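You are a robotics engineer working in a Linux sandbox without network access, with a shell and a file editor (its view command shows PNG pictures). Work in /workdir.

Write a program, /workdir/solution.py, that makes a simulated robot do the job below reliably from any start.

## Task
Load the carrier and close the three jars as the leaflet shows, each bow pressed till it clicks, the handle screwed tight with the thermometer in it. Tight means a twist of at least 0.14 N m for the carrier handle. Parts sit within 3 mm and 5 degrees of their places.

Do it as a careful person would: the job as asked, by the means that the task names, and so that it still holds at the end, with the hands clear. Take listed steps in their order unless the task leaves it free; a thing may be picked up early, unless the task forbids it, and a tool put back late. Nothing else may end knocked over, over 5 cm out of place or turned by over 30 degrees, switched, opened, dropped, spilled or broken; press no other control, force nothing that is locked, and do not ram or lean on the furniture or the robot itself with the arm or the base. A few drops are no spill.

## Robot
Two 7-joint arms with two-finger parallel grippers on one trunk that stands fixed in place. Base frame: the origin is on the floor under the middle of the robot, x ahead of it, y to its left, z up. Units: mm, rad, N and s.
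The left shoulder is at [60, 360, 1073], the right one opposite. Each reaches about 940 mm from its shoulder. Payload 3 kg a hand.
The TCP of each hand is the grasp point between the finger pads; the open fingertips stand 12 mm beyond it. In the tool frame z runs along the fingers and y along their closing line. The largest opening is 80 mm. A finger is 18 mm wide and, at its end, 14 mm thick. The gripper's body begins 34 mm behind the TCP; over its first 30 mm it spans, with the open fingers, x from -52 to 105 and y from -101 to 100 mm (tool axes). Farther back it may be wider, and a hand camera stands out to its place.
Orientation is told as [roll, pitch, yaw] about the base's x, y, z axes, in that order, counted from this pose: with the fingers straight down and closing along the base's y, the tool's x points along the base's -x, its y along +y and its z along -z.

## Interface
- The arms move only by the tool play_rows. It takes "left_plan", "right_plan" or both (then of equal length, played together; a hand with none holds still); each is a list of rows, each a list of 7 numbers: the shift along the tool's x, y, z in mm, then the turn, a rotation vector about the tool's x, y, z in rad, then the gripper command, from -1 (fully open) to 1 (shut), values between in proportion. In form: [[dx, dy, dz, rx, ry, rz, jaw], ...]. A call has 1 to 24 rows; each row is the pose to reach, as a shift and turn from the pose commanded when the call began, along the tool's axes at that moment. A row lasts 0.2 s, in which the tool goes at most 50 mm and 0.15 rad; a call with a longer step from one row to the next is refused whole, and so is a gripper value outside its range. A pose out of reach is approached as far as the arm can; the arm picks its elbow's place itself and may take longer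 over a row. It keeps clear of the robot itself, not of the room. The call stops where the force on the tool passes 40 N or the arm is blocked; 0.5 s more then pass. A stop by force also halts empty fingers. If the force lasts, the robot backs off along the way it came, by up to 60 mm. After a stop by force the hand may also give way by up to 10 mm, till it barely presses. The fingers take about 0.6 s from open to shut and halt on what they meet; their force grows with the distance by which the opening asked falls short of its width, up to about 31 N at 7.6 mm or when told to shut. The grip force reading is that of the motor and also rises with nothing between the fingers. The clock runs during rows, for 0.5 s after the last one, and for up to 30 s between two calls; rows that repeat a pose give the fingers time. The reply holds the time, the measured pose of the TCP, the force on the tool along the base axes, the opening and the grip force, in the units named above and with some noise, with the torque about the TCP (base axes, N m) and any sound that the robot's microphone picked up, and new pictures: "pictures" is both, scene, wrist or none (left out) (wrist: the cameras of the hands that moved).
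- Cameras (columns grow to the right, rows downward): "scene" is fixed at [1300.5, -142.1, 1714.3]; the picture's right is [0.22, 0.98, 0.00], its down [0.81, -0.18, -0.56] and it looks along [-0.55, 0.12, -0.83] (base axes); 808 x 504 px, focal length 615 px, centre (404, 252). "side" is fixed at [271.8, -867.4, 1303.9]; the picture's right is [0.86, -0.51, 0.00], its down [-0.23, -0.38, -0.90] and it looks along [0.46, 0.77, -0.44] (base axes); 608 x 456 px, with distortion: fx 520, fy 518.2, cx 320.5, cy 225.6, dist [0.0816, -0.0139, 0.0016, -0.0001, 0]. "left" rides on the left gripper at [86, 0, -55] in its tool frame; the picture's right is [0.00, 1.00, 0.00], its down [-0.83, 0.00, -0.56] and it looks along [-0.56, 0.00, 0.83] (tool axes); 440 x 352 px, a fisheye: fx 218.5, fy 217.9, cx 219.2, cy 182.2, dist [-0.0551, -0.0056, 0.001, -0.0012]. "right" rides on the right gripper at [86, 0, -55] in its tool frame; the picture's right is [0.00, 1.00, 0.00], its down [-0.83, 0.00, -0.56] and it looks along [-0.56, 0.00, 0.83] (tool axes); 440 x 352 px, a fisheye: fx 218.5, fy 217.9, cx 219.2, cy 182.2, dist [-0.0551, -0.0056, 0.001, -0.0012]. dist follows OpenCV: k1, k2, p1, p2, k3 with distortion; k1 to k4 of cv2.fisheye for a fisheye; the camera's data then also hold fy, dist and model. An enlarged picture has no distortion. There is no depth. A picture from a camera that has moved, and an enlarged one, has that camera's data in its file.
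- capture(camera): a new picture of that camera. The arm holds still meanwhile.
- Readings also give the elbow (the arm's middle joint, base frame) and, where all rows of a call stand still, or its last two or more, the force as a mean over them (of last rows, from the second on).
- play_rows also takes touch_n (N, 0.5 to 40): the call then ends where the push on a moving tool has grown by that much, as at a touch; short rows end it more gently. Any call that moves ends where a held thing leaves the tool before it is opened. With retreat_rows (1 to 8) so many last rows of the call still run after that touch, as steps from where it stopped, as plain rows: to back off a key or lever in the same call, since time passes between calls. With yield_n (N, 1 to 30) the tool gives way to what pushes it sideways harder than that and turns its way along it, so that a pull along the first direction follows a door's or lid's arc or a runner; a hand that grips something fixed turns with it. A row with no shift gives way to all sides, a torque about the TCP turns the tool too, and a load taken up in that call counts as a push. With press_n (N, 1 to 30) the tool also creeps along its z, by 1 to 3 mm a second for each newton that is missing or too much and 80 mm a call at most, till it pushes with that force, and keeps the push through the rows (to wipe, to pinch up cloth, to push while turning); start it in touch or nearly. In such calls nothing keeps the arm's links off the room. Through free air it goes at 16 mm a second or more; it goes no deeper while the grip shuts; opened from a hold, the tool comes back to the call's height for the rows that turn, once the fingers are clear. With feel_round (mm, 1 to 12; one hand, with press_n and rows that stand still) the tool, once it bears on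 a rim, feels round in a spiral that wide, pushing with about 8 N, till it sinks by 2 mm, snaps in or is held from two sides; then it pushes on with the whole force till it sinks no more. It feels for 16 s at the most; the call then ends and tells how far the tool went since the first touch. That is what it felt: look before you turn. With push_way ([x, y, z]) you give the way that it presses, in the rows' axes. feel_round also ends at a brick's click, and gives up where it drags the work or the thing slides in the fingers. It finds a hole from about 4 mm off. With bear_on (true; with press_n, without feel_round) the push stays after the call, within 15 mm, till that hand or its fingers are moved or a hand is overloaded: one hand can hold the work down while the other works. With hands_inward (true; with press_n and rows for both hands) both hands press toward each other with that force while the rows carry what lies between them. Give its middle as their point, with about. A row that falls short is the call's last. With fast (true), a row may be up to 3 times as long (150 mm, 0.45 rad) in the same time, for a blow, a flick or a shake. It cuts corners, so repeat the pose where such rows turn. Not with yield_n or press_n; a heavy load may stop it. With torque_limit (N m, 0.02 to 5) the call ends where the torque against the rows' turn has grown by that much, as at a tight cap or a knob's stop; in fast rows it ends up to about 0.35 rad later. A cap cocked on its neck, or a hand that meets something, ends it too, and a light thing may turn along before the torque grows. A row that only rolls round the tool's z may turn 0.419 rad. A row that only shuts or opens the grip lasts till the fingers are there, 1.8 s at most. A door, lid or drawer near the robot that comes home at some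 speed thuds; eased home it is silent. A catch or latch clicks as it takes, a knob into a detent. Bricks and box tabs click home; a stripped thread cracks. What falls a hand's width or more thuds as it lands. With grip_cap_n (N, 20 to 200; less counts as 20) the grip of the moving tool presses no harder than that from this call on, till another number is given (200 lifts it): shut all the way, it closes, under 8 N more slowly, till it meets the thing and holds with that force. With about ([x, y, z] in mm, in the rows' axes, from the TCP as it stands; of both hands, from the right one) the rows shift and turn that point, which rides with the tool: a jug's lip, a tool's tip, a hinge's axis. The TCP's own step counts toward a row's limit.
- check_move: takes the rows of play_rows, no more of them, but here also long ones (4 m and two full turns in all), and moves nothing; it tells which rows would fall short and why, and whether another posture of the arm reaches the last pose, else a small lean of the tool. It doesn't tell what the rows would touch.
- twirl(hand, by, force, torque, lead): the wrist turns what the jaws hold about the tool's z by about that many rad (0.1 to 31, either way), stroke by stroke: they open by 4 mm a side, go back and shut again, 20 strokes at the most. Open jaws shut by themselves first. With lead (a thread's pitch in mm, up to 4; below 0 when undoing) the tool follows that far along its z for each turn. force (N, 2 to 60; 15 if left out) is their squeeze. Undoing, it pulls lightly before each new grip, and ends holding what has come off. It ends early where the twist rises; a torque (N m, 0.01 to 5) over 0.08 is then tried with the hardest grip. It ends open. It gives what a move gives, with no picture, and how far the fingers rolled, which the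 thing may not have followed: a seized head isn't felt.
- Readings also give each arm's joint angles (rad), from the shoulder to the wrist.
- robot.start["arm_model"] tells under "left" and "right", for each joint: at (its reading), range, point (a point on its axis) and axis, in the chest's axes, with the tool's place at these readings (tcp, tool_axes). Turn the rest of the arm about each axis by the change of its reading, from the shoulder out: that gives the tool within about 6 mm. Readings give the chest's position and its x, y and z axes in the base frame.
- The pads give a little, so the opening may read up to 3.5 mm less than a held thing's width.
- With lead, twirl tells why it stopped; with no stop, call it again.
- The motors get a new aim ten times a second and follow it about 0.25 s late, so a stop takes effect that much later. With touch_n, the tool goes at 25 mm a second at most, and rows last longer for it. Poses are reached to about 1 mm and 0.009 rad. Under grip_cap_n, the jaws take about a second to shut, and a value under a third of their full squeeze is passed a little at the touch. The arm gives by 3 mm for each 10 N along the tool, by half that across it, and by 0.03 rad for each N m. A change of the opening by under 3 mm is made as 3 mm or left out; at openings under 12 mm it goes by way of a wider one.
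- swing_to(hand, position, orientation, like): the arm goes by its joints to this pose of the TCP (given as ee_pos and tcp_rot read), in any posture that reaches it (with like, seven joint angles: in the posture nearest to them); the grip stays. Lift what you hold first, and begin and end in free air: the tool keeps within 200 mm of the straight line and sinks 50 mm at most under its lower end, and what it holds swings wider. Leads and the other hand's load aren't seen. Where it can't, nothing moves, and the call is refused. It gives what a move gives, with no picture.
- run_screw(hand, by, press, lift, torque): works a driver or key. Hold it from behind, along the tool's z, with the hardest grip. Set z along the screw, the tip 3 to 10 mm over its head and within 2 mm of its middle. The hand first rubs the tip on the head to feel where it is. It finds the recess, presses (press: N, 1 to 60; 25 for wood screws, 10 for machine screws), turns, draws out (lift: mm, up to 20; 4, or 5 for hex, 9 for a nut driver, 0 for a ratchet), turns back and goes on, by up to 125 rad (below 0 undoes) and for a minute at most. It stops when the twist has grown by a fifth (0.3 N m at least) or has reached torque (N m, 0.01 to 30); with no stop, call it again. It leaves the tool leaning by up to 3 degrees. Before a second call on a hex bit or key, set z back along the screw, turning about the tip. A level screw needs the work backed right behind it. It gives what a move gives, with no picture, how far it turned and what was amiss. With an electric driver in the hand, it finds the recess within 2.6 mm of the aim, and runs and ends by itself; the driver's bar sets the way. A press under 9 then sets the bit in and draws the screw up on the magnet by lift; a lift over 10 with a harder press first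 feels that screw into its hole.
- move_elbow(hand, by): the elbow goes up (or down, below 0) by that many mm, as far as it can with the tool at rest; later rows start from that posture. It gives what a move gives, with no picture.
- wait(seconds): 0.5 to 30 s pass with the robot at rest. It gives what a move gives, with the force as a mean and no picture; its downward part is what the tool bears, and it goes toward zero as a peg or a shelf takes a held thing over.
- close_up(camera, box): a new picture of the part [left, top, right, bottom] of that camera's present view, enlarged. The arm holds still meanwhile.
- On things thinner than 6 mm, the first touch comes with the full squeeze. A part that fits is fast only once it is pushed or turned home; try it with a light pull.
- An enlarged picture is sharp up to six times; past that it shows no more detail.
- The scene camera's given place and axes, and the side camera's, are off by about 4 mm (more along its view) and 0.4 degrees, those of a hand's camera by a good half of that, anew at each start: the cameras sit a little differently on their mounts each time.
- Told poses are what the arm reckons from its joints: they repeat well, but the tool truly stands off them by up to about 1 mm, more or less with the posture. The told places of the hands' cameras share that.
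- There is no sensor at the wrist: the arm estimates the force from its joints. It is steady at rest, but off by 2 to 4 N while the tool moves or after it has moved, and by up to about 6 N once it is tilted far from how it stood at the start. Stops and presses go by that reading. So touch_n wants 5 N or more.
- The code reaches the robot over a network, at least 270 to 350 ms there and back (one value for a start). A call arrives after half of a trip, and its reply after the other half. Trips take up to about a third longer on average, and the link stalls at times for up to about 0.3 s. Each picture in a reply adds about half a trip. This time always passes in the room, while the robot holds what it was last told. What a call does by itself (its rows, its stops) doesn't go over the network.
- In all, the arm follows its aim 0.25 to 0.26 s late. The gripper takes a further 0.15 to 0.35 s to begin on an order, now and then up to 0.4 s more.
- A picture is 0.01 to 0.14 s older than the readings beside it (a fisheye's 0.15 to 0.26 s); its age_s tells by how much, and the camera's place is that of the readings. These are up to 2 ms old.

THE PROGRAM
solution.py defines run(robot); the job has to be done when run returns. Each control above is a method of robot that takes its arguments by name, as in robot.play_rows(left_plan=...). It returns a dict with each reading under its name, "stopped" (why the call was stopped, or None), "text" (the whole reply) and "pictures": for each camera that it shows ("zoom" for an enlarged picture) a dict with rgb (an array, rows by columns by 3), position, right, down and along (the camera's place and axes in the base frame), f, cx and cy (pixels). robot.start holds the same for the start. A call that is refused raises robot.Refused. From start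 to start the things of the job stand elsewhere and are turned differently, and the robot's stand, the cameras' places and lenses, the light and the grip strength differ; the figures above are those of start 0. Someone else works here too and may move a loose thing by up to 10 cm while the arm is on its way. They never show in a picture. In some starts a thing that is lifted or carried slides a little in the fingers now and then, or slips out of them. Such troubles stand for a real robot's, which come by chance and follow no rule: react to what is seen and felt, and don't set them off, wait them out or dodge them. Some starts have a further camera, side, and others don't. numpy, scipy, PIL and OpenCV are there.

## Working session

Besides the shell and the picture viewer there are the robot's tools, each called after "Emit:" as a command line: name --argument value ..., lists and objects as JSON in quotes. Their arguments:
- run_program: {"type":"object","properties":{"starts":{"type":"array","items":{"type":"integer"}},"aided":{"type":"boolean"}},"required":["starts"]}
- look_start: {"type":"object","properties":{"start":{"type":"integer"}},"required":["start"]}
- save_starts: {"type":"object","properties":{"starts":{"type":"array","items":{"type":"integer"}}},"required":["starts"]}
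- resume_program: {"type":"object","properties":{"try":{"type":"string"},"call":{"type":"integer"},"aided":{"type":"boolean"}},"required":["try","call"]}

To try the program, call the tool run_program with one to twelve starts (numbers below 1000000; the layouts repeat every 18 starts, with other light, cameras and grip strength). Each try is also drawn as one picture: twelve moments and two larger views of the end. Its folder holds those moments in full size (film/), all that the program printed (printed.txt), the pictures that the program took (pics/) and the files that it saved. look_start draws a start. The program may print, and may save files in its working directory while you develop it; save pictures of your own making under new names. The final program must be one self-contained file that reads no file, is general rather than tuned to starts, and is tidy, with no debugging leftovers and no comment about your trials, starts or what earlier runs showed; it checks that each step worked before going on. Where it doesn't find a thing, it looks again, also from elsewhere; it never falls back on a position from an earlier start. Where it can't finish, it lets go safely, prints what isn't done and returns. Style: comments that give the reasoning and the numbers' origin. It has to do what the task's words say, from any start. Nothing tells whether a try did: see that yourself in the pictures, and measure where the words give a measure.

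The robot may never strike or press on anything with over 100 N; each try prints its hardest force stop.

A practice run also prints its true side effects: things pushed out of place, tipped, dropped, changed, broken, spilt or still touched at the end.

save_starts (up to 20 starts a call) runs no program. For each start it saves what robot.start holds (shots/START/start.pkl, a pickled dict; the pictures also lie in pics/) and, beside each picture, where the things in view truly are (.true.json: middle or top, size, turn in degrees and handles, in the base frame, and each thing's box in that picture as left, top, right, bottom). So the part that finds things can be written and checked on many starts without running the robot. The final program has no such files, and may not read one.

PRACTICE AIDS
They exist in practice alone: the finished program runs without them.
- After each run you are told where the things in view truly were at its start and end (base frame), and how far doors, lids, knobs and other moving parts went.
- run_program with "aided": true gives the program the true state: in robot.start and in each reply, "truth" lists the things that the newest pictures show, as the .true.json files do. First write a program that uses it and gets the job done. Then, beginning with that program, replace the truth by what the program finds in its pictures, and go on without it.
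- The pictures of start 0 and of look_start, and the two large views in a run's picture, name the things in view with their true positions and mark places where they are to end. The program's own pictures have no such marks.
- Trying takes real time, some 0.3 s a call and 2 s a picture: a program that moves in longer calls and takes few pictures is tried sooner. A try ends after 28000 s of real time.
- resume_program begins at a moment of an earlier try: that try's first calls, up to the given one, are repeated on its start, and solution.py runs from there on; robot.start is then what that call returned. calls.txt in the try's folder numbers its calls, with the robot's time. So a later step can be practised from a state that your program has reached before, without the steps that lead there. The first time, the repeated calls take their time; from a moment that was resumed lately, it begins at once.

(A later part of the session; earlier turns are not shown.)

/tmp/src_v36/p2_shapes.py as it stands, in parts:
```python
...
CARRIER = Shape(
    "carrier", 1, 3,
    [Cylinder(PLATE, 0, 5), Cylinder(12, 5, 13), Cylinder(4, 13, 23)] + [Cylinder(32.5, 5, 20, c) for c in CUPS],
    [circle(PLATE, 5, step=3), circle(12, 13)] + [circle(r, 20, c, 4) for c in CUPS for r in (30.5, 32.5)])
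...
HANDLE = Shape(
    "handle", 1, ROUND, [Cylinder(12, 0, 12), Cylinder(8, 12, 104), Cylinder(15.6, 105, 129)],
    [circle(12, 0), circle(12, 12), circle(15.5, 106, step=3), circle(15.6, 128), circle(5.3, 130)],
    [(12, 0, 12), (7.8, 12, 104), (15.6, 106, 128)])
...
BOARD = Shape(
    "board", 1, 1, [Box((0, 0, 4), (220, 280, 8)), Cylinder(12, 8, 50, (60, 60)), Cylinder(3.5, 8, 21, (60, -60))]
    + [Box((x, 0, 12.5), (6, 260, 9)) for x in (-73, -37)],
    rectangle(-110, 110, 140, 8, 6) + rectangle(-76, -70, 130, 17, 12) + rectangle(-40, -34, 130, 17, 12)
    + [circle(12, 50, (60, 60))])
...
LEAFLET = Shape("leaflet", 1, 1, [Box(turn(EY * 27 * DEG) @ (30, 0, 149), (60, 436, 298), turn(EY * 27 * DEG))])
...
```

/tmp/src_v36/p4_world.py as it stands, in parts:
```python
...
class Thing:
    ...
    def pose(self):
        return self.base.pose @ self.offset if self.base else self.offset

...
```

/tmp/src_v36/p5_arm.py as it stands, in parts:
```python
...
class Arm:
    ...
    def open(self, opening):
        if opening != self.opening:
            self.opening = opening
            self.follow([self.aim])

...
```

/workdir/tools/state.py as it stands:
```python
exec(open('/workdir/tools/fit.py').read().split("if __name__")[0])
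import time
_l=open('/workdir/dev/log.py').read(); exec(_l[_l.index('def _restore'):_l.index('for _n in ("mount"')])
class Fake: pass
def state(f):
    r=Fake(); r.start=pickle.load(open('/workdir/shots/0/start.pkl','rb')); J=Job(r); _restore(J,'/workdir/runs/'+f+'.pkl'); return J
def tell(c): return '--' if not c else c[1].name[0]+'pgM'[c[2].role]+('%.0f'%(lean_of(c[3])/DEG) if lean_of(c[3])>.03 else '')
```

Emit:
run_program --starts '[42,43,44,45,46,47,48,49,50,51,52,53]'

```text
start 42: the program ran to its end; ended at 1112 s after 511 calls; force stops 0; side effects: none; picture: runs/042_start42/film.png
truly, at the start (base frame, mm): jar carrier middle [752.0, -140.0, 751.0], turned 92.0 degrees; small jar of apricots middle [789.0, 210.0, 778.0], turned 164.0 degrees; rubber ring middle [677.0, -336.0, 758.0], turned -92.0 degrees; glass lid middle [585.0, -128.0, 746.0], turned -160.0 degrees; small jar of apricots middle [657.0, 287.0, 778.0], turned 98.0 degrees; rubber ring middle [767.0, -339.0, 758.0], turned -92.0 degrees; glass lid middle [918.0, 237.0, 746.0], turned 166.0 degrees; small jar of apricots middle [853.0, 47.0, 778.0], turned -170.0 degrees; rubber ring middle [857.0, -342.0, 758.0], turned -92.0 degrees; glass lid middle [568.0, 88.0, 746.0], turned -80.0 degrees; dial thermometer middle [708.0, -471.0, 769.0], turned -142.0 degrees; spring bow middle [795.0, 303.0, 746.0], turned 116.0 degrees; spring bow middle [641.0, 34.0, 746.0], turned -98.0 degrees; spring bow middle [633.0, 179.0, 746.0], turned 137.0 degrees; carrier handle middle [619.0, -444.0, 757.0], turned -48.0 degrees; draining board middle [765.0, -394.0, 765.0], turned -92.0 degrees
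truly, at the end (base frame, mm): jar carrier middle [688.0, -5.0, 751.0], turned 88.0 degrees; small jar of apricots middle [714.0, -55.0, 783.0], turned 161.0 degrees; rubber ring middle [632.0, -3.0, 813.0], turned -97.0 degrees; glass lid middle [632.0, -3.0, 821.0], turned -163.0 degrees; small jar of apricots middle [632.0, -3.0, 783.0], turned 111.0 degrees; rubber ring middle [714.0, -55.0, 813.0], turned -112.0 degrees; glass lid middle [717.0, 42.0, 821.0], turned -107.0 degrees; small jar of apricots middle [718.0, 42.0, 783.0], turned 159.0 degrees; rubber ring middle [717.0, 43.0, 813.0], turned -97.0 degrees; glass lid middle [714.0, -55.0, 821.0], turned -66.0 degrees; dial thermometer middle [688.0, -4.0, 855.0], turned -155.0 degrees; spring bow middle [718.0, 42.0, 824.0], turned -92.0 degrees; spring bow middle [632.0, -3.0, 824.0], turned -92.0 degrees; spring bow middle [714.0, -55.0, 824.0], turned -92.0 degrees; carrier handle middle [688.0, -5.0, 818.0], turned -168.0 degrees; draining board middle [765.0, -394.0, 765.0], turned -92.0 degrees
done

start 43: the program ran to its end; ended at 1047 s after 481 calls; force stops 0; side effects: none; picture: runs/042_start43/film.png
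truly, at the start (base frame, mm): jar carrier middle [781.0, 24.0, 751.0], turned -87.0 degrees; small jar of apricots middle [605.0, 203.0, 778.0], turned 12.0 degrees; rubber ring middle [679.0, -162.0, 758.0], turned -96.0 degrees; glass lid middle [594.0, 445.0, 746.0], turned 87.0 degrees; small jar of apricots middle [624.0, 6.0, 778.0], turned -62.0 degrees; rubber ring middle [769.0, -171.0, 758.0], turned -96.0 degrees; glass lid middle [623.0, 307.0, 746.0], turned -72.0 degrees; small jar of apricots middle [820.0, 458.0, 778.0], turned 97.0 degrees; rubber ring middle [858.0, -180.0, 758.0], turned -96.0 degrees; glass lid middle [715.0, 407.0, 746.0], turned -14.0 degrees; dial thermometer middle [568.0, -184.0, 761.0], turned -59.0 degrees; spring bow middle [784.0, 197.0, 746.0], turned 102.0 degrees; spring bow middle [788.0, 310.0, 746.0], turned -10.0 degrees; spring bow middle [877.0, 231.0, 746.0], turned -62.0 degrees; carrier handle middle [782.0, -358.0, 758.0], turned -145.0 degrees; draining board middle [763.0, -226.0, 765.0], turned -96.0 degrees
truly, at the end (base frame, mm): jar carrier middle [683.0, 17.0, 751.0], turned -92.0 degrees; small jar of apricots middle [653.0, -31.0, 783.0], turned 26.0 degrees; rubber ring middle [654.0, -31.0, 813.0], turned -101.0 degrees; glass lid middle [653.0, -32.0, 821.0], turned 100.0 degrees; small jar of apricots middle [739.0, 15.0, 783.0], turned -18.0 degrees; rubber ring middle [739.0, 15.0, 813.0], turned -98.0 degrees; glass lid middle [738.0, 15.0, 821.0], turned -75.0 degrees; small jar of apricots middle [657.0, 65.0, 783.0], turned 93.0 degrees; rubber ring middle [657.0, 66.0, 813.0], turned -97.0 degrees; glass lid middle [656.0, 66.0, 821.0], turned -17.0 degrees; dial thermometer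 middle [684.0, 16.0, 855.0], turned -13.0 degrees; spring bow middle [739.0, 15.0, 824.0], turned -32.0 degrees; spring bow middle [653.0, -31.0, 824.0], turned -32.0 degrees; spring bow middle [657.0, 65.0, 824.0], turned -32.0 degrees; carrier handle middle [683.0, 17.0, 818.0], turned -168.0 degrees; draining board middle [763.0, -226.0, 765.0], turned -96.0 degrees
done

start 44: the program ran to its end; ended at 892 s after 418 calls; force stops 0; side effects: none; picture: runs/042_start44/film.png
truly, at the start (base frame, mm): jar carrier middle [750.0, 57.0, 751.0], turned -87.0 degrees; small jar of apricots middle [590.0, 166.0, 778.0], turned -54.0 degrees; rubber ring middle [656.0, -147.0, 758.0], turned -91.0 degrees; glass lid middle [598.0, 302.0, 746.0], turned -3.0 degrees; small jar of apricots middle [694.0, 233.0, 778.0], turned 177.0 degrees; rubber ring middle [746.0, -149.0, 758.0], turned -91.0 degrees; glass lid middle [837.0, 469.0, 746.0], turned -106.0 degrees; small jar of apricots middle [851.0, 250.0, 778.0], turned 80.0 degrees; rubber ring middle [836.0, -150.0, 758.0], turned -91.0 degrees; glass lid middle [923.0, 353.0, 746.0], turned -66.0 degrees; dial thermometer middle [766.0, -412.0, 761.0], turned 74.0 degrees; spring bow middle [613.0, 403.0, 746.0], turned 77.0 degrees; spring bow middle [828.0, 386.0, 746.0], turned -13.0 degrees; spring bow middle [701.0, 518.0, 746.0], turned -179.0 degrees; carrier handle middle [869.0, -82.0, 757.0], turned -160.0 degrees; draining board middle [745.0, -204.0, 765.0], turned -91.0 degrees
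truly, at the end (base frame, mm): jar carrier middle [682.0, 21.0, 751.0], turned -88.0 degrees; small jar of apricots middle [657.0, -30.0, 783.0], turned -97.0 degrees; rubber ring middle [657.0, -29.0, 813.0], turned -105.0 degrees; glass lid middle [657.0, -30.0, 821.0], turned -1.0 degrees; small jar of apricots middle [738.0, 23.0, 783.0], turned 179.0 degrees; rubber ring middle [738.0, 23.0, 813.0], turned -89.0 degrees; glass lid middle [738.0, 23.0, 821.0], turned -88.0 degrees; small jar of apricots middle [652.0, 68.0, 783.0], turned 67.0 degrees; rubber ring middle [651.0, 68.0, 813.0], turned -88.0 degrees; glass lid middle [651.0, 68.0, 821.0], turned 10.0 degrees; dial thermometer middle [766.0, -412.0, 761.0], turned 74.0 degrees; spring bow middle [657.0, -30.0, 824.0], turned -28.0 degrees; spring bow middle [738.0, 23.0, 824.0], turned -27.0 degrees; spring bow middle [652.0, 68.0, 824.0], turned -28.0 degrees; carrier handle middle [863.0, -72.0, 757.0], turned -155.0 degrees; draining board middle [745.0, -204.0, 765.0], turned -91.0 degrees
again: the handle slipped from the right hand
again: there is no way to take the handle
again: there is no way to take the handle
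again: there is no way to take the handle
again: there is no way to take the handle
again: there is no way to take the handle
again: there is no way to take the handle
again: there is no way to take the handle
stopped: a step fails again and again
not done: handle, thermometer

start 45: the program ran to its end; ended at 1254 s after 545 calls; force stops 0; side effects: none; picture: runs/042_start45/film.png
truly, at the start (base frame, mm): jar carrier middle [787.0, -167.0, 751.0], turned 73.0 degrees; small jar of apricots middle [641.0, 307.0, 778.0], turned 169.0 degrees; rubber ring middle [676.0, -364.0, 758.0], turned -92.0 degrees; glass lid middle [614.0, -156.0, 746.0], turned 31.0 degrees; small jar of apricots middle [900.0, 159.0, 778.0], turned 24.0 degrees; rubber ring middle [766.0, -366.0, 758.0], turned -92.0 degrees; glass lid middle [684.0, 37.0, 746.0], turned 8.0 degrees; small jar of apricots middle [783.0, 18.0, 778.0], turned 82.0 degrees; rubber ring middle [856.0, -369.0, 758.0], turned -92.0 degrees; glass lid middle [723.0, 175.0, 746.0], turned -123.0 degrees; dial thermometer middle [828.0, -590.0, 752.0], turned 91.0 degrees; spring bow middle [597.0, -2.0, 746.0], turned -77.0 degrees; spring bow middle [753.0, 324.0, 746.0], turned 165.0 degrees; spring bow middle [594.0, 108.0, 746.0], turned 159.0 degrees; carrier handle middle [640.0, -509.0, 758.0], turned 73.0 degrees; draining board middle [764.0, -421.0, 765.0], turned -92.0 degrees
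truly, at the end (base frame, mm): jar carrier middle [652.0, -79.0, 751.0], turned 76.0 degrees; small jar of apricots middle [598.0, -65.0, 783.0], turned 169.0 degrees; rubber ring middle [598.0, -65.0, 813.0], turned -106.0 degrees; glass lid middle [666.0, -133.0, 821.0], turned 17.0 degrees; small jar of apricots middle [691.0, -39.0, 783.0], turned -5.0 degrees; rubber ring middle [666.0, -133.0, 813.0], turned -91.0 degrees; glass lid middle [598.0, -65.0, 821.0], turned 63.0 degrees; small jar of apricots middle [666.0, -133.0, 783.0], turned 83.0 degrees; rubber ring middle [691.0, -40.0, 813.0], turned -91.0 degrees; glass lid middle [691.0, -39.0, 821.0], turned -108.0 degrees; dial thermometer middle [651.0, -79.0, 855.0], turned 86.0 degrees; spring bow middle [598.0, -65.0, 824.0], turned 76.0 degrees; spring bow middle [691.0, -39.0, 824.0], turned 75.0 degrees; spring bow middle [666.0, -133.0, 824.0], turned -104.0 degrees; carrier handle middle [652.0, -79.0, 818.0], turned -178.0 degrees; draining board middle [764.0, -421.0, 765.0], turned -92.0 degrees
again: the left hand met something over the lid
done

start 46: the program ran to its end; ended at 1107 s after 479 calls; force stops 0; side effects: none; picture: runs/042_start46/film.png
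truly, at the start (base frame, mm): jar carrier middle [772.0, 41.0, 751.0], turned 167.0 degrees; small jar of apricots middle [581.0, -38.0, 778.0], turned -19.0 degrees; rubber ring middle [680.0, -157.0, 758.0], turned -103.0 degrees; glass lid middle [577.0, 227.0, 746.0], turned 72.0 degrees; small jar of apricots middle [672.0, 202.0, 778.0], turned 88.0 degrees; rubber ring middle [768.0, -177.0, 758.0], turned -103.0 degrees; glass lid middle [711.0, 315.0, 746.0], turned -131.0 degrees; small jar of apricots middle [797.0, 217.0, 778.0], turned 49.0 degrees; rubber ring middle [855.0, -196.0, 758.0], turned -103.0 degrees; glass lid middle [853.0, 323.0, 746.0], turned 149.0 degrees; dial thermometer middle [851.0, -346.0, 761.0], turned 55.0 degrees; spring bow middle [587.0, 465.0, 746.0], turned 179.0 degrees; spring bow middle [713.0, 511.0, 746.0], turned -149.0 degrees; spring bow middle [590.0, 321.0, 746.0], turned -25.0 degrees; carrier handle middle [562.0, -223.0, 754.0], turned -168.0 degrees; draining board middle [756.0, -230.0, 765.0], turned -103.0 degrees
truly, at the end (base frame, mm): jar carrier middle [678.0, 6.0, 751.0], turned 163.0 degrees; small jar of apricots middle [639.0, 46.0, 783.0], turned -21.0 degrees; rubber ring middle [639.0, 45.0, 813.0], turned -105.0 degrees; glass lid middle [639.0, 47.0, 821.0], turned 86.0 degrees; small jar of apricots middle [661.0, -48.0, 783.0], turned 101.0 degrees; rubber ring middle [660.0, -48.0, 813.0], turned -103.0 degrees; glass lid middle [660.0, -48.0, 821.0], turned -133.0 degrees; small jar of apricots middle [731.0, 18.0, 783.0], turned 46.0 degrees; rubber ring middle [731.0, 17.0, 813.0], turned -105.0 degrees; glass lid middle [731.0, 17.0, 821.0], turned 146.0 degrees; dial thermometer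 middle [679.0, 6.0, 855.0], turned -167.0 degrees; spring bow middle [661.0, -48.0, 824.0], turned 43.0 degrees; spring bow middle [731.0, 18.0, 824.0], turned 43.0 degrees; spring bow middle [639.0, 46.0, 824.0], turned 43.0 degrees; carrier handle middle [678.0, 6.0, 818.0], turned -166.0 degrees; draining board middle [757.0, -230.0, 765.0], turned -103.0 degrees
again: the right hand met something over the carrier
done

start 47: the program ran to its end; ended at 1142 s after 517 calls; force stops 0; side effects: none; picture: runs/042_start47/film.png
truly, at the start (base frame, mm): jar carrier middle [750.0, 0.0, 751.0], turned -90.0 degrees; small jar of apricots middle [585.0, -72.0, 778.0], turned -162.0 degrees; rubber ring middle [634.0, -213.0, 758.0], turned -89.0 degrees; glass lid middle [597.0, 50.0, 746.0], turned -109.0 degrees; small jar of apricots middle [663.0, 283.0, 778.0], turned 47.0 degrees; rubber ring middle [724.0, -211.0, 758.0], turned -89.0 degrees; glass lid middle [763.0, 308.0, 746.0], turned 101.0 degrees; small jar of apricots middle [779.0, 178.0, 778.0], turned 18.0 degrees; rubber ring middle [814.0, -209.0, 758.0], turned -89.0 degrees; glass lid middle [910.0, 341.0, 746.0], turned 148.0 degrees; dial thermometer middle [842.0, -134.0, 761.0], turned -144.0 degrees; spring bow middle [604.0, 424.0, 746.0], turned 154.0 degrees; spring bow middle [602.0, 138.0, 746.0], turned -40.0 degrees; spring bow middle [707.0, 405.0, 746.0], turned -157.0 degrees; carrier handle middle [794.0, -347.0, 762.0], turned 111.0 degrees; draining board middle [725.0, -266.0, 765.0], turned -89.0 degrees
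truly, at the end (base frame, mm): jar carrier middle [690.0, -2.0, 751.0], turned -93.0 degrees; small jar of apricots middle [746.0, -6.0, 783.0], turned 178.0 degrees; rubber ring middle [659.0, -50.0, 813.0], turned -90.0 degrees; glass lid middle [659.0, -50.0, 821.0], turned -98.0 degrees; small jar of apricots middle [659.0, -49.0, 783.0], turned 59.0 degrees; rubber ring middle [745.0, -6.0, 813.0], turned -94.0 degrees; glass lid middle [746.0, -5.0, 821.0], turned 93.0 degrees; small jar of apricots middle [665.0, 48.0, 783.0], turned 30.0 degrees; rubber ring middle [665.0, 47.0, 813.0], turned -90.0 degrees; glass lid middle [664.0, 48.0, 821.0], turned 101.0 degrees; dial thermometer middle [691.0, -1.0, 855.0], turned -152.0 degrees; spring bow middle [659.0, -49.0, 824.0], turned -33.0 degrees; spring bow middle [665.0, 48.0, 824.0], turned -33.0 degrees; spring bow middle [746.0, -6.0, 824.0], turned -33.0 degrees; carrier handle middle [690.0, -2.0, 818.0], turned -168.0 degrees; draining board middle [725.0, -266.0, 765.0], turned -89.0 degrees
done

start 48: the program ran to its end; ended at 1235 s after 538 calls; force stops 0; side effects: none; picture: runs/042_start48/film.png
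truly, at the start (base frame, mm): jar carrier middle [774.0, -49.0, 751.0], turned -149.0 degrees; small jar of apricots middle [591.0, 63.0, 778.0], turned 67.0 degrees; rubber ring middle [664.0, -303.0, 758.0], turned -83.0 degrees; glass lid middle [594.0, -163.0, 746.0], turned 6.0 degrees; small jar of apricots middle [751.0, 147.0, 778.0], turned -90.0 degrees; rubber ring middle [753.0, -292.0, 758.0], turned -83.0 degrees; glass lid middle [937.0, 347.0, 746.0], turned -180.0 degrees; small jar of apricots middle [912.0, 195.0, 778.0], turned 149.0 degrees; rubber ring middle [842.0, -281.0, 758.0], turned -83.0 degrees; glass lid middle [618.0, 151.0, 746.0], turned -91.0 degrees; dial thermometer middle [571.0, -383.0, 761.0], turned -16.0 degrees; spring bow middle [642.0, 411.0, 746.0], turned 90.0 degrees; spring bow middle [871.0, 436.0, 746.0], turned -62.0 degrees; spring bow middle [618.0, 300.0, 746.0], turned 111.0 degrees; carrier handle middle [840.0, -357.0, 762.0], turned 59.0 degrees; draining board middle [760.0, -346.0, 765.0], turned -83.0 degrees
truly, at the end (base frame, mm): jar carrier middle [689.0, -6.0, 751.0], turned -153.0 degrees; small jar of apricots middle [632.0, -3.0, 783.0], turned 159.0 degrees; rubber ring middle [632.0, -3.0, 813.0], turned -89.0 degrees; glass lid middle [633.0, -4.0, 821.0], turned 3.0 degrees; small jar of apricots middle [714.0, -57.0, 783.0], turned -93.0 degrees; rubber ring middle [713.0, -57.0, 813.0], turned -87.0 degrees; glass lid middle [719.0, 40.0, 821.0], turned -91.0 degrees; small jar of apricots middle [719.0, 40.0, 783.0], turned 115.0 degrees; rubber ring middle [719.0, 40.0, 813.0], turned -91.0 degrees; glass lid middle [713.0, -57.0, 821.0], turned -79.0 degrees; dial thermometer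 middle [690.0, -6.0, 855.0], turned -169.0 degrees; spring bow middle [714.0, -57.0, 824.0], turned -94.0 degrees; spring bow middle [719.0, 40.0, 824.0], turned -93.0 degrees; spring bow middle [632.0, -3.0, 824.0], turned -93.0 degrees; carrier handle middle [689.0, -6.0, 818.0], turned -162.0 degrees; draining board middle [760.0, -346.0, 765.0], turned -83.0 degrees
again: the jar slipped from the left hand
again: the lid slipped from the left hand
done

start 49: the program ran to its end; ended at 1047 s after 476 calls; force stops 0; side effects: none; picture: runs/042_start49/film.png
truly, at the start (base frame, mm): jar carrier middle [759.0, 43.0, 751.0], turned -87.0 degrees; small jar of apricots middle [629.0, 405.0, 778.0], turned 17.0 degrees; rubber ring middle [641.0, -144.0, 758.0], turned -91.0 degrees; glass lid middle [603.0, 156.0, 746.0], turned 74.0 degrees; small jar of apricots middle [759.0, 221.0, 778.0], turned -70.0 degrees; rubber ring middle [731.0, -146.0, 758.0], turned -91.0 degrees; glass lid middle [919.0, 373.0, 746.0], turned 129.0 degrees; small jar of apricots middle [849.0, 221.0, 778.0], turned 166.0 degrees; rubber ring middle [821.0, -147.0, 758.0], turned -91.0 degrees; glass lid middle [826.0, 406.0, 746.0], turned 115.0 degrees; dial thermometer middle [724.0, -387.0, 761.0], turned 59.0 degrees; spring bow middle [584.0, 524.0, 746.0], turned 170.0 degrees; spring bow middle [584.0, 254.0, 746.0], turned 167.0 degrees; spring bow middle [730.0, 482.0, 746.0], turned -129.0 degrees; carrier handle middle [575.0, -165.0, 758.0], turned 29.0 degrees; draining board middle [730.0, -201.0, 765.0], turned -91.0 degrees
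truly, at the end (base frame, mm): jar carrier middle [687.0, 17.0, 751.0], turned -91.0 degrees; small jar of apricots middle [658.0, -31.0, 783.0], turned -28.0 degrees; rubber ring middle [658.0, -30.0, 813.0], turned -93.0 degrees; glass lid middle [658.0, -30.0, 821.0], turned 88.0 degrees; small jar of apricots middle [743.0, 15.0, 783.0], turned -72.0 degrees; rubber ring middle [743.0, 15.0, 813.0], turned -94.0 degrees; glass lid middle [660.0, 66.0, 821.0], turned -144.0 degrees; small jar of apricots middle [660.0, 66.0, 783.0], turned 165.0 degrees; rubber ring middle [659.0, 65.0, 813.0], turned -92.0 degrees; glass lid middle [742.0, 16.0, 821.0], turned 114.0 degrees; dial thermometer middle [687.0, 17.0, 855.0], turned -167.0 degrees; spring bow middle [743.0, 15.0, 824.0], turned -31.0 degrees; spring bow middle [658.0, -31.0, 824.0], turned -31.0 degrees; spring bow middle [660.0, 66.0, 824.0], turned -31.0 degrees; carrier handle middle [687.0, 17.0, 818.0], turned -166.0 degrees; draining board middle [730.0, -201.0, 765.0], turned -91.0 degrees
done

start 50: the program ran to its end; ended at 985 s after 438 calls; force stops 0; side effects: none; picture: runs/042_start50/film.png
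truly, at the start (base frame, mm): jar carrier middle [628.0, -94.0, 751.0], turned 7.0 degrees; small jar of apricots middle [585.0, 262.0, 778.0], turned -133.0 degrees; rubber ring middle [646.0, -320.0, 758.0], turned -100.0 degrees; glass lid middle [653.0, 62.0, 746.0], turned -6.0 degrees; small jar of apricots middle [860.0, 271.0, 778.0], turned -24.0 degrees; rubber ring middle [735.0, -335.0, 758.0], turned -100.0 degrees; glass lid middle [842.0, -103.0, 746.0], turned 64.0 degrees; small jar of apricots middle [676.0, 203.0, 778.0], turned 90.0 degrees; rubber ring middle [823.0, -350.0, 758.0], turned -100.0 degrees; glass lid middle [838.0, 154.0, 746.0], turned -83.0 degrees; dial thermometer middle [604.0, -461.0, 760.0], turned -141.0 degrees; spring bow middle [583.0, 389.0, 746.0], turned -171.0 degrees; spring bow middle [699.0, 278.0, 746.0], turned 9.0 degrees; spring bow middle [759.0, 146.0, 746.0], turned 61.0 degrees; carrier handle middle [660.0, -515.0, 757.0], turned 30.0 degrees; draining board middle [726.0, -389.0, 765.0], turned -100.0 degrees
truly, at the end (base frame, mm): jar carrier middle [628.0, -94.0, 751.0], turned 6.0 degrees; small jar of apricots middle [623.0, -39.0, 783.0], turned -22.0 degrees; rubber ring middle [623.0, -40.0, 813.0], turned -108.0 degrees; glass lid middle [622.0, -40.0, 821.0], turned -1.0 degrees; small jar of apricots middle [680.0, -118.0, 783.0], turned -63.0 degrees; rubber ring middle [582.0, -127.0, 813.0], turned -93.0 degrees; glass lid middle [679.0, -118.0, 821.0], turned 100.0 degrees; small jar of apricots middle [582.0, -127.0, 783.0], turned 81.0 degrees; rubber ring middle [679.0, -117.0, 813.0], turned -107.0 degrees; glass lid middle [583.0, -126.0, 821.0], turned -107.0 degrees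; dial thermometer middle [629.0, -95.0, 855.0], turned 174.0 degrees; spring bow middle [582.0, -127.0, 824.0], turned 6.0 degrees; spring bow middle [623.0, -39.0, 824.0], turned 7.0 degrees; spring bow middle [680.0, -118.0, 824.0], turned 6.0 degrees; carrier handle middle [628.0, -94.0, 818.0], turned -163.0 degrees; draining board middle [726.0, -389.0, 765.0], turned -100.0 degrees
done

start 51: the program ran to its end; ended at 1136 s after 516 calls; force stops 0; side effects: none; picture: runs/042_start51/film.png
truly, at the start (base frame, mm): jar carrier middle [795.0, -73.0, 751.0], turned 177.0 degrees; small jar of apricots middle [605.0, -20.0, 778.0], turned 41.0 degrees; rubber ring middle [603.0, -280.0, 758.0], turned -92.0 degrees; glass lid middle [676.0, 306.0, 746.0], turned -118.0 degrees; small jar of apricots middle [605.0, -161.0, 778.0], turned 113.0 degrees; rubber ring middle [693.0, -283.0, 758.0], turned -92.0 degrees; glass lid middle [776.0, 331.0, 746.0], turned -125.0 degrees; small jar of apricots middle [632.0, 117.0, 778.0], turned -165.0 degrees; rubber ring middle [783.0, -286.0, 758.0], turned -92.0 degrees; glass lid middle [595.0, 425.0, 746.0], turned -119.0 degrees; dial thermometer middle [597.0, -414.0, 769.0], turned 23.0 degrees; spring bow middle [789.0, 218.0, 746.0], turned 122.0 degrees; spring bow middle [736.0, 79.0, 746.0], turned -80.0 degrees; spring bow middle [860.0, 98.0, 746.0], turned -25.0 degrees; carrier handle middle [731.0, -431.0, 758.0], turned -173.0 degrees; draining board middle [691.0, -338.0, 765.0], turned -92.0 degrees
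truly, at the end (base frame, mm): jar carrier middle [692.0, -36.0, 751.0], turned -179.0 degrees; small jar of apricots middle [693.0, -92.0, 783.0], turned 86.0 degrees; rubber ring middle [643.0, -9.0, 813.0], turned -87.0 degrees; glass lid middle [692.0, -92.0, 821.0], turned -117.0 degrees; small jar of apricots middle [643.0, -8.0, 783.0], turned 159.0 degrees; rubber ring middle [692.0, -93.0, 813.0], turned -104.0 degrees; glass lid middle [739.0, -7.0, 821.0], turned -124.0 degrees; small jar of apricots middle [739.0, -8.0, 783.0], turned -149.0 degrees; rubber ring middle [739.0, -7.0, 813.0], turned -93.0 degrees; glass lid middle [642.0, -8.0, 821.0], turned -103.0 degrees; dial thermometer middle [693.0, -35.0, 855.0], turned -177.0 degrees; spring bow middle [643.0, -8.0, 824.0], turned 61.0 degrees; spring bow middle [693.0, -92.0, 824.0], turned 61.0 degrees; spring bow middle [739.0, -8.0, 824.0], turned 61.0 degrees; carrier handle middle [692.0, -36.0, 818.0], turned -165.0 degrees; draining board middle [692.0, -338.0, 765.0], turned -92.0 degrees
done

start 52: the program ran to its end; ended at 1189 s after 529 calls; force stops 0; side effects: none; picture: runs/042_start52/film.png
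truly, at the start (base frame, mm): jar carrier middle [800.0, -69.0, 751.0], turned 11.0 degrees; small jar of apricots middle [639.0, 22.0, 778.0], turned 9.0 degrees; rubber ring middle [640.0, -255.0, 758.0], turned -90.0 degrees; glass lid middle [872.0, 405.0, 746.0], turned 145.0 degrees; small jar of apricots middle [621.0, -79.0, 778.0], turned 40.0 degrees; rubber ring middle [730.0, -255.0, 758.0], turned -90.0 degrees; glass lid middle [744.0, 270.0, 746.0], turned 67.0 degrees; small jar of apricots middle [609.0, 205.0, 778.0], turned 152.0 degrees; rubber ring middle [820.0, -255.0, 758.0], turned -90.0 degrees; glass lid middle [784.0, 158.0, 746.0], turned -143.0 degrees; dial thermometer middle [797.0, -503.0, 761.0], turned -124.0 degrees; spring bow middle [584.0, 363.0, 746.0], turned 149.0 degrees; spring bow middle [791.0, 403.0, 746.0], turned 83.0 degrees; spring bow middle [878.0, 233.0, 746.0], turned -51.0 degrees; carrier handle middle [810.0, -382.0, 762.0], turned -64.0 degrees; draining board middle [730.0, -310.0, 765.0], turned -90.0 degrees
truly, at the end (base frame, mm): jar carrier middle [680.0, -11.0, 751.0], turned 10.0 degrees; small jar of apricots middle [637.0, -47.0, 783.0], turned 21.0 degrees; rubber ring middle [636.0, -47.0, 813.0], turned -95.0 degrees; glass lid middle [671.0, 44.0, 821.0], turned 95.0 degrees; small jar of apricots middle [732.0, -30.0, 783.0], turned 20.0 degrees; rubber ring middle [732.0, -30.0, 813.0], turned -94.0 degrees; glass lid middle [636.0, -47.0, 821.0], turned 77.0 degrees; small jar of apricots middle [671.0, 43.0, 783.0], turned 162.0 degrees; rubber ring middle [671.0, 44.0, 813.0], turned -66.0 degrees; glass lid middle [732.0, -30.0, 821.0], turned -148.0 degrees; dial thermometer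 middle [680.0, -10.0, 855.0], turned -165.0 degrees; spring bow middle [637.0, -47.0, 824.0], turned -50.0 degrees; spring bow middle [732.0, -30.0, 824.0], turned -50.0 degrees; spring bow middle [671.0, 43.0, 824.0], turned -50.0 degrees; carrier handle middle [680.0, -11.0, 818.0], turned -169.0 degrees; draining board middle [730.0, -310.0, 765.0], turned -90.0 degrees
again: the jar isn't between the fingers
done

start 53: the program ran to its end; ended at 1178 s after 515 calls; force stops 0; side effects: none; picture: runs/042_start53/film.png
truly, at the start (base frame, mm): jar carrier middle [789.0, -75.0, 751.0], turned -89.0 degrees; small jar of apricots middle [726.0, 317.0, 778.0], turned -79.0 degrees; rubber ring middle [642.0, -242.0, 758.0], turned -92.0 degrees; glass lid middle [626.0, -119.0, 746.0], turned -103.0 degrees; small jar of apricots middle [677.0, 134.0, 778.0], turned 101.0 degrees; rubber ring middle [732.0, -246.0, 758.0], turned -92.0 degrees; glass lid middle [718.0, 231.0, 746.0], turned -82.0 degrees; small jar of apricots middle [864.0, 147.0, 778.0], turned -167.0 degrees; rubber ring middle [822.0, -250.0, 758.0], turned -92.0 degrees; glass lid middle [845.0, 249.0, 746.0], turned 59.0 degrees; dial thermometer middle [930.0, -409.0, 761.0], turned 160.0 degrees; spring bow middle [805.0, 451.0, 746.0], turned 100.0 degrees; spring bow middle [640.0, 36.0, 746.0], turned 169.0 degrees; spring bow middle [571.0, 283.0, 746.0], turned 172.0 degrees; carrier handle middle [654.0, -312.0, 762.0], turned -120.0 degrees; draining board middle [730.0, -301.0, 765.0], turned -92.0 degrees
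truly, at the end (base frame, mm): jar carrier middle [682.0, -32.0, 751.0], turned -92.0 degrees; small jar of apricots middle [653.0, -78.0, 783.0], turned -81.0 degrees; rubber ring middle [653.0, -78.0, 813.0], turned -110.0 degrees; glass lid middle [738.0, -34.0, 821.0], turned -119.0 degrees; small jar of apricots middle [737.0, -34.0, 783.0], turned -173.0 degrees; rubber ring middle [737.0, -34.0, 813.0], turned -96.0 degrees; glass lid middle [653.0, -78.0, 821.0], turned -83.0 degrees; small jar of apricots middle [655.0, 17.0, 783.0], turned 161.0 degrees; rubber ring middle [655.0, 17.0, 813.0], turned -97.0 degrees; glass lid middle [655.0, 17.0, 821.0], turned 57.0 degrees; dial thermometer middle [683.0, -32.0, 855.0], turned -178.0 degrees; spring bow middle [655.0, 17.0, 824.0], turned -32.0 degrees; spring bow middle [653.0, -78.0, 824.0], turned 148.0 degrees; spring bow middle [737.0, -34.0, 824.0], turned -32.0 degrees; carrier handle middle [682.0, -32.0, 818.0], turned -167.0 degrees; draining board middle [730.0, -301.0, 765.0], turned -92.0 degrees
done
```

```bash
cd /workdir; n=$(grep -n "slipped" runs/042_start44/log.txt | head -1 | cut -d: -f1); sed -n "$((n-16)),$((n+26))p" runs/042_start44/log.txt | grep -v "^mount" | cut -c1-200; ls runs/042_start44/s0*.pkl | tail -14 | xargs -n1 basename | tr '\n' ' '
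```

```text
  v095 handle loose=[4.0, 1.5, 4.0, 4.0, 4.0, 0.0] m=0.65/1.0 at=[864.8, -82.6, 762.0] d=[-3.8, -2.3, -3.3] rot=[-0.3, -0.3, 6.7] 0.8s
  v095 handle loose=[4.0, 1.5, 4.0, 4.0, 4.0, 0.0] m=0.70/1.0 at=[869.6, -81.5, 756.8] d=[1.0, -1.1, 2.1] rot=[-5.6, -1.8, 1.6] 0.8s
  v095 handle loose=[4.0, 1.5, 4.0, 4.0, 4.0, 0.0] m=0.63/1.0 at=[865.3, -82.5, 761.5] d=[-2.2, -0.4, -0.8] rot=[-0.7, -0.3, 1.9] 0.8s
  v095 handle loose=[4.0, 1.5, 4.0, 4.0, 4.0, 0.0] m=0.64/1.0 at=[868.3, -80.6, 757.8] d=[0.9, 1.5, 3.0] rot=[-6.1, -2.3, -3.6] 0.8s
    c390 t=767 r 1  p=[819.0, -47.9, 879.7] r=[2.0, -20.0, 20.0] F=[0.2, -2.1, -3.9] Tz=0.21 w=54.2 J=[1.0, -0.6, -0.3]  
    c391 t=772 r 20  p=[809.6, -49.3, 853.6] r=[1.0, 13.0, 135.0] F=[-0.1, -1.7, -3.2] Tz=0.15 w=54.2 J=[1.2, -0.5, -2.0]  
    c392 t=775 r 9  p=[850.7, -30.3, 842.7] r=[0.0, 27.0, 180.0] F=[1.0, 0.0, -2.3] Tz=0.01 w=54.2 J=[1.2, -0.3, -2.7]  
    c393 t=778 r 5 {'touch_n': 8} p=[850.7, -30.6, 794.4] r=[0.0, 27.0, 180.0] F=[1.7, -1.0, -2.3] Tz=0.24 w=54.2 J=[1.3, -0.3, -2.7]  
    c394 t=779 r 4 {'touch_n': 8} p=[850.5, -30.9, 781.9] r=[0.0, 27.0, 180.0] F=[0.5, -1.3, -3.0] Tz=0.32 w=54.2 J=[1.3, -0.3, -2.7]  
  v096 handle loose=[2.0, 1.5, 2.0, 2.0, 2.0, 0.0] m=0.78/0.9 at=[869.3, -80.5, 759.1] d=[3.4, 0.8, -1.0] rot=[-0.9, -0.3, -0.5] 0.5s
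    c396 t=782 r 2 {'touch_n': 8} p=[854.2, -28.6, 782.1] r=[0.0, 27.0, 180.0] F=[0.9, -1.9, -3.6] Tz=0.22 w=54.2 J=[1.4, -0.3, -2.7]  
    c397 t=783 r 1  p=[854.4, -28.9, 782.2] r=[-0.0, 27.0, 180.0] F=[1.1, -0.6, -3.4] Tz=0.2 w=25.7 J=[1.4, -0.3, -2.7]  
  GOT handle@[850.0, -82.0, 757.0] right role=2 spot=[0.0, 13.5, 117.5] lean=27 w=25.7 in tool [-6.2, 0.0, 10.7]
put_aside right
    c398 t=785 r 2  p=[854.3, -29.0, 808.5] r=[0.0, 27.0, 180.0] F=[0.9, -1.0, -3.7] Tz=0.13 w=0.0 J=[1.3, -0.3, -2.7] STOP stopped in row 2 (right hand): the held thing left the tool; the commanded p
    c399 t=786 r 1  p=[854.4, -29.0, 808.7] r=[0.0, 27.0, 180.0] F=[0.9, -1.5, -2.9] Tz=0.17 w=54.5 J=[1.3, -0.3, -2.7]  
TROUBLE in put_aside after c399: the handle slipped from the right hand
recover 
    c400 t=788 r 1  p=[854.2, -28.8, 843.6] r=[0.0, 27.0, 180.0] F=[0.2, -1.3, -3.7] Tz=0.18 w=54.5 J=[1.2, -0.3, -2.7]  
lose handle@[850.0, -82.0, 783.0]
    c401 t=790 r 8  p=[793.5, -82.3, 994.8] r=[-0.0, 24.0, 180.0] F=[0.2, -1.2, -3.4] Tz=0.09 w=54.5 J=[0.7, -0.4, -2.8]  
find_part  handle 
  things v97 ways=1 handle@[863.0, -72.0, 762.0]/88
pick handle@[863.0, -72.0, 762.0]
visit handle@[863.0, -72.0, 762.0]
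    c403 t=797 r 20  p=[801.9, -90.0, 901.4] r=[0.0, -5.0, 61.0] F=[0.5, -1.1, -2.9] Tz=0.09 w=54.5 J=[1.0, -0.5, -0.9]  
    c404 t=800 r 7  p=[805.6, -93.2, 868.4] r=[0.0, -15.0, 20.0] F=[1.7, -0.2, -2.5] Tz=0.09 w=54.5 J=[1.0, -0.6, -0.3]  
  v098 handle loose=[4.0, 1.5, 4.0, 4.0, 4.0, 0.0] m=0.70/1.0 at=[860.8, -72.0, 759.6] d=[-2.6, 0.1, -2.7] rot=[-3.3, -1.6, 0.3] 0.9s
  v098 handle loose=[4.0, 1.5, 4.0, 4.0, 4.0, 0.0] m=0.65/1.0 at=[861.4, -71.6, 758.7] d=[-2.0, 0.4, 3.9] rot=[-4.6, -2.1, -0.9] 0.7s
  v098 handle loose=[4.0, 4.0, 4.0, 6.0, 6.0, 0.0] m=0.69/1.0 at=[861.1, -71.7, 759.0] d=[-2.3, 0.3, -3.3] rot=[-4.4, -2.0, -0.7] 1.7s
  v098 handle loose=[4.0, 1.5, 4.0, 4.0, 4.0, 0.0] m=0.68/1.0 at=[860.4, -72.2, 760.0] d=[-0.7, -0.4, -5.5] rot=[-2.8, -1.3, 1.6] 0.8s
  v098 handle loose=[4.0, 1.5, 4.0, 4.0, 4.0, 0.0] m=0.66/1.0 at=[861.4, -71.6, 758.7] d=[0.2, 0.1, 4.0] rot=[-4.7, -2.1, -0.2] 0.8s
  v098 handle loose=[4.0, 1.5, 4.0, 4.0, 4.0, 0.0] m=0.71/1.0 at=[860.8, -72.0, 759.6] d=[-1.8, -0.2, -2.9] rot=[-3.3, -1.6, 0.7] 0.8s
  v098 handle loose=[4.0, 1.5, 4.0, 4.0, 4.0, 0.0] m=0.66/1.0 at=[861.4, -71.6, 758.7] d=[-1.2, 0.1, 4.0] rot=[-4.7, -2.1, -0.4] 0.8s
make_room handle@[861.0, -72.0, 760.0] 
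TROUBLE in make_room after c405: there is no way to take the handle
recover 
pick handle@[861.0, -72.0, 760.0]
visit handle@[861.0, -72.0, 760.0]
    c406 t=813 r 1  p=[802.8, -93.1, 865.3] r=[0.0, -15.0, 20.0] F=[1.7, -2.7, -2.1] Tz=0.27 w=54.5 J=[1.0, -0.6, -0.3]  
  v099 handle loose=[4.0, 1.5, 4.0, 4.0, 4.0, 0.0] m=0.69/1.0 at=[860.6, -72.2, 760.1] d=[-0.3, -0.2, -5.5] rot=[-2.8, -1.4, 0.6] 0.8s
  v099 handle loose=[4.0, 1.5, 4.0, 4.0, 4.0, 0.0] m=0.72/1.0 at=[861.6, -71.6, 758.7] d=[0.8, 0.4, 4.0] rot=[-4.7, -2.1, -1.3] 0.8s
  v099 handle loose=[4.0, 4.0, 4.0, 6.0, 6.0, 0.0] m=0.71/1.0 at=[861.3, -71.7, 759.0] d=[0.5, 0.3, -0.5] rot=[-1.3, -0.6, -1.3] 1.8s
s0340.pkl s0351.pkl s0364.pkl s0385.pkl s0397.pkl s0399.pkl s0402.pkl s0405.pkl s0407.pkl s0409.pkl s0411.pkl s0413.pkl s0415.pkl s0417.pkl 
```

```bash
cd /workdir && for s in 45 46; do n=$(grep -n "^TROUBLE" runs/042_start$s/log.txt | head -1 | cut -d: -f1); sed -n "$((n-10)),$((n+12))p" runs/042_start$s/log.txt | grep -v "^mount" | cut -c1-210; echo; done
```

```text
fetch_carrier carrier@[788.0, -168.0, 752.0]
pick lid@[683.0, 38.0, 747.0],bow@[597.0, -5.0, 747.0]
    c51 t=179 r 6  p=[620.8, -538.7, 1000.0] r=[0.0, 0.0, 90.0] F=[2.3, -0.6, -2.0] Tz=0.06 w=74.5 J=[0.2, 0.6, -1.8]  
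    c52 t=184 l 14  p=[684.0, 39.8, 854.8] r=[0.0, 0.0, -45.0] F=[-2.1, -1.6, 1.5] Tz=0.08 w=80.0 J=[0.8, 0.3, -0.2]  
    c53 t=186 l 1  p=[684.2, 38.3, 854.4] r=[0.0, 0.0, -45.0] F=[0.4, -2.1, 0.7] Tz=0.03 w=73.9 J=[0.8, 0.3, -0.2]  
  v017 lid loose=[4.0, 4.0, 0.5, 0.0, 0.0, 0.0] m=0.84/1.0 at=[685.5, 35.5, 747.3] d=[2.3, -2.4, 0.4] rot=[-0.0, -0.0, -0.0] 0.2s
  v017 lid loose=[4.0, 4.0, 0.5, 0.0, 0.0, 0.0] m=0.84/1.0 at=[685.5, 35.5, 747.3] d=[2.3, -2.4, 0.4] rot=[-0.0, -0.0, -0.0] 0.1s
    c55 t=189 l 5  p=[685.1, 34.4, 839.4] r=[0.0, -0.0, -15.0] F=[-2.1, 1.2, 1.3] Tz=0.2 w=73.9 J=[0.8, 0.2, 0.3]  
    c56 t=193 l 8 {'touch_n': 8} p=[685.4, 34.2, 766.8] r=[-0.0, 0.0, -15.0] F=[-2.1, -0.7, 2.5] Tz=0.12 w=73.9 J=[0.9, 0.2, 0.3]  
    c57 t=194 l 4 {'touch_n': 8} p=[685.3, 33.8, 765.2] r=[-0.0, 0.0, -15.0] F=[-0.6, -2.2, 1.4] Tz=0.2 w=73.9 J=[0.9, 0.2, 0.3] STOP stopped in row 3 (left hand): the force on the tool changed by as much as wa
TROUBLE in pick after c57: the left hand met something over the lid
recover 
    c58 t=196 l 2  p=[685.0, 34.9, 840.3] r=[-0.0, 0.0, -15.0] F=[-2.0, -1.0, 1.1] Tz=0.14 w=73.9 J=[0.8, 0.2, 0.3]  
fetch_carrier carrier@[788.0, -168.0, 752.0]
pick lid@[686.0, 35.0, 747.0],bow@[597.0, -5.0, 747.0]
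    c59 t=198 l 6  p=[670.8, 44.2, 854.3] r=[0.0, -10.0, -30.0] F=[-2.3, -1.0, 3.1] Tz=0.13 w=73.9 J=[0.6, 0.2, 0.1]  
  v018 lid loose=[4.0, 4.0, 0.5, 0.0, 0.0, 0.0] m=0.03/1.0 at=[680.3, 28.4, 747.1] d=[-5.2, -7.0, 0.0] rot=[-0.0, -0.0, -0.0] 0.2s
  v018 lid loose=[4.0, 4.0, 4.0, 6.0, 6.0, 0.0] m=0.03/1.0 at=[686.1, 35.5, 747.7] d=[0.5, 0.0, 0.4] rot=[-0.7, -1.3, 0.0] 1.3s
  v018 lid loose=[4.0, 4.0, 0.5, 0.0, 0.0, 0.0] m=0.03/1.0 at=[680.6, 28.4, 747.0] d=[-5.5, -7.1, 0.0] rot=[-0.0, 0.0, 0.0] 0.1s
  v018 lid loose=[4.0, 4.0, 0.5, 0.0, 0.0, 0.0] m=0.02/1.0 at=[685.6, 35.6, 747.1] d=[0.0, 0.1, 0.0] rot=[0.0, 0.0, 0.0] 0.2s
lose lid@[686.0, 35.0, 747.0]
    c61 t=206 l 20  p=[645.8, 38.8, 994.3] r=[0.0, 10.0, -120.0] F=[-2.4, -0.1, -0.4] Tz=0.11 w=73.9 J=[0.5, 0.5, -1.3]  
    c62 t=209 l 10  p=[628.7, 35.0, 994.8] r=[0.0, 24.0, 180.0] F=[-2.4, -1.1, 2.1] Tz=0.13 w=73.9 J=[0.3, 0.6, -2.1]  

    c48 t=174 r 1  p=[600.3, -460.3, 796.4] r=[-0.0, 0.0, 90.0] F=[-0.4, 0.3, -2.6] Tz=0.08 w=76.2 J=[0.5, 0.4, -1.5]  
    c49 t=175 r 2  p=[600.6, -460.4, 839.3] r=[-0.0, 0.0, 90.0] F=[0.4, -0.2, -2.5] Tz=0.01 w=76.2 J=[0.4, 0.4, -1.5]  
fetch_carrier carrier@[774.0, 40.0, 752.0]
pick carrier@[774.0, 40.0, 752.0] 
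    c50 t=179 r 14  p=[731.1, -6.6, 865.7] r=[0.0, -0.0, 77.0] F=[0.5, -1.1, -2.1] Tz=-0.1 w=76.2 J=[1.0, 0.4, -0.7]  
    c51 t=181 r 1  p=[730.7, -7.3, 865.6] r=[0.0, -0.0, 77.0] F=[-0.3, -1.7, -0.6] Tz=-0.1 w=20.0 J=[1.0, 0.4, -0.7]  
  v017 carrier loose=[4.0, 4.0, 0.5, 0.0, 0.0, 4.0] m=0.93/1.0 at=[772.6, 40.4, 752.0] d=[-1.3, -0.1, -0.0] rot=[-0.0, -0.0, -0.2] 0.3s
    c53 t=184 r 1  p=[729.3, -7.4, 840.4] r=[0.0, -0.0, 77.0] F=[0.9, -2.2, -1.4] Tz=0.0 w=20.0 J=[1.0, 0.4, -0.7]  
    c54 t=187 r 7 {'touch_n': 8} p=[729.5, -7.6, 777.8] r=[0.0, -0.0, 77.0] F=[0.7, -2.3, -0.2] Tz=0.1 w=20.0 J=[1.1, 0.4, -0.7]  
    c55 t=189 r 4 {'touch_n': 8} p=[730.2, -7.7, 772.2] r=[0.0, -0.0, 77.0] F=[1.4, -1.3, -2.2] Tz=0.1 w=20.0 J=[1.1, 0.4, -0.7] STOP stopped in row 4 (right hand): the force on the tool changed by as much as w
TROUBLE in pick after c55: the right hand met something over the carrier
recover 
    c56 t=190 r 2  p=[729.1, -7.2, 840.7] r=[0.0, -0.0, 77.0] F=[0.9, -0.6, -1.9] Tz=0.07 w=20.0 J=[1.0, 0.4, -0.7]  
fetch_carrier carrier@[773.0, 40.0, 752.0]
pick carrier@[773.0, 40.0, 752.0] 
    c57 t=192 r 5  p=[730.4, -22.3, 865.3] r=[0.0, 0.0, 107.0] F=[0.7, -0.3, -2.4] Tz=0.04 w=20.0 J=[0.9, 0.5, -1.2]  
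  v018 carrier loose=[4.0, 4.0, 0.5, 0.0, 0.0, 4.0] m=0.09/1.0 at=[779.6, 36.7, 751.7] d=[7.0, -3.6, -0.2] rot=[-0.0, -0.0, -2.4] 0.3s
  v018 carrier loose=[4.0, 4.0, 4.0, 6.0, 6.0, 6.0] m=0.10/1.0 at=[774.1, 30.9, 749.7] d=[1.5, -9.4, -2.2] rot=[-13.7, -0.0, 4.3] 9.2s
  v018 carrier loose=[4.0, 4.0, 0.5, 0.0, 0.0, 4.0] m=0.10/1.0 at=[779.8, 36.5, 752.0] d=[5.7, 5.6, 0.0] rot=[-0.0, -0.0, -5.4] 0.3s
lose carrier@[773.0, 40.0, 752.0]
    c59 t=206 r 14  p=[616.2, -538.8, 1001.9] r=[-0.0, 0.0, 90.0] F=[1.8, -0.5, -0.4] Tz=0.2 w=20.0 J=[0.2, 0.4, -1.8]  
    c60 t=211 l 16  p=[717.8, 42.0, 993.5] r=[0.0, 24.0, -180.0] F=[0.4, -1.4, -0.8] Tz=0.1 w=80.0 J=[0.5, 0.5, -2.2]  
find_part  carrier 
```

```bash
cd /workdir && python3 /tmp/t3.py 042_start44/s0405 handle; python3 - <<'EOF'
exec(open('/workdir/tools/state.py').read())
J=state('042_start44/s0405'); W=J.world
for t in W.things:
    if t.shape in (LEAFLET,BOARD,HANDLE,CARRIER): print(t.shape.name,t.pose.p.round(),t.pose.R[:,0].round(2),t.pose.R[:,2].round(2))
import cv2
ims=[cv2.resize(cv2.imread(f'/workdir/runs/042_start44/v{n:03d}.png'),(520,520)) for n in (97,98)]
cv2.imwrite('/tmp/m.png',np.hstack(ims))
EOF
grep -h "GOT handle" runs/0{19,25,30,31,35}_start{8,26}/log.txt 2>/dev/null | cut -c1-130
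```

```text
[860.8 -72.  759.6] [-0.42  0.91 -0.03] [682.  21. 752.] [('ring', [738.0, 24.0, 814.0]), ('jar', [738.0, 24.0, 784.0]), ('lid', [738.0, 24.0, 822.0]), ('bow', [738.0, 24.0, 824.0])]
293
(np.float64(13.1), 'fing 11.7', '', 'right', 1, 'lean 30', [875.0, -101.0, 761.0], [-0.78, -0.38, -0.5])
(np.float64(13.1), 'fing 11.7', '', 'right', 2, 'lean 30', [875.0, -101.0, 761.0], [0.78, 0.38, 0.5])
(np.float64(13.2), 'fing 11.9', '', 'right', 1, 'lean 30', [866.0, -83.0, 760.0], [-0.78, -0.38, -0.5])
(np.float64(13.2), 'fing 11.9', '', 'right', 2, 'lean 30', [866.0, -83.0, 760.0], [0.78, 0.38, 0.5])
(np.float64(13.2), 'fing 4.8', '', 'right', 1, 'lean 30', [859.0, -67.0, 759.0], [-0.78, -0.38, -0.5])
(np.float64(13.6), 'fing 5.3', '', 'right', 1, 'lean 30', [852.0, -52.0, 759.0], [-0.78, -0.38, -0.5])
(np.float64(13.9), 'fing 11.3', '', 'right', 2, 'lean 32', [866.0, -83.0, 760.0], [-0.78, -0.38, -0.5])
(np.float64(14.8), 'fing 12.4', '', 'right', 2, 'lean 31', [875.0, -101.0, 761.0], [-0.78, -0.38, -0.5])
(np.float64(14.8), 'fing 12.4', '', 'right', 2, 'lean 31', [875.0, -101.0, 761.0], [0.78, 0.38, 0.5])
(np.float64(15.6), 'fing 10.9', '', 'right', 2, 'lean 31', [839.0, -24.0, 758.0], [-0.78, -0.38, -0.5])
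(np.float64(15.6), 'fing 6.0', '', 'right', 2, 'lean 32', [859.0, -67.0, 759.0], [-0.78, -0.38, -0.5])
(np.float64(16.0), 'fing 5.6', '', 'right', 2, 'lean 31', [859.0, -67.0, 759.0], [-0.78, -0.38, -0.5])
carrier [682.  21. 741.] [-0.89  0.46 -0.  ] [-0. -0.  1.]
leaflet [955. -62. 740.] [1.   0.09 0.  ] [0. 0. 1.]
board [ 744. -203.  740.] [-0.02 -1.    0.  ] [0. 0. 1.]
handle [ 888. -130.  761.] [-0.91 -0.42 -0.  ] [-0.42  0.91 -0.03]
  GOT handle@[869.0, -80.0, 756.0] right role=2 spot=[0.0, 13.5, 117.5] lean=30 w=24.8 in tool [-0.2, 0.0, 7.5]
  GOT handle@[599.0, -440.0, 755.0] right role=1 spot=[0.0, 0.0, 70.0] lean=2 w=15.2 in tool [0.6, 0.0, 3.7]
```

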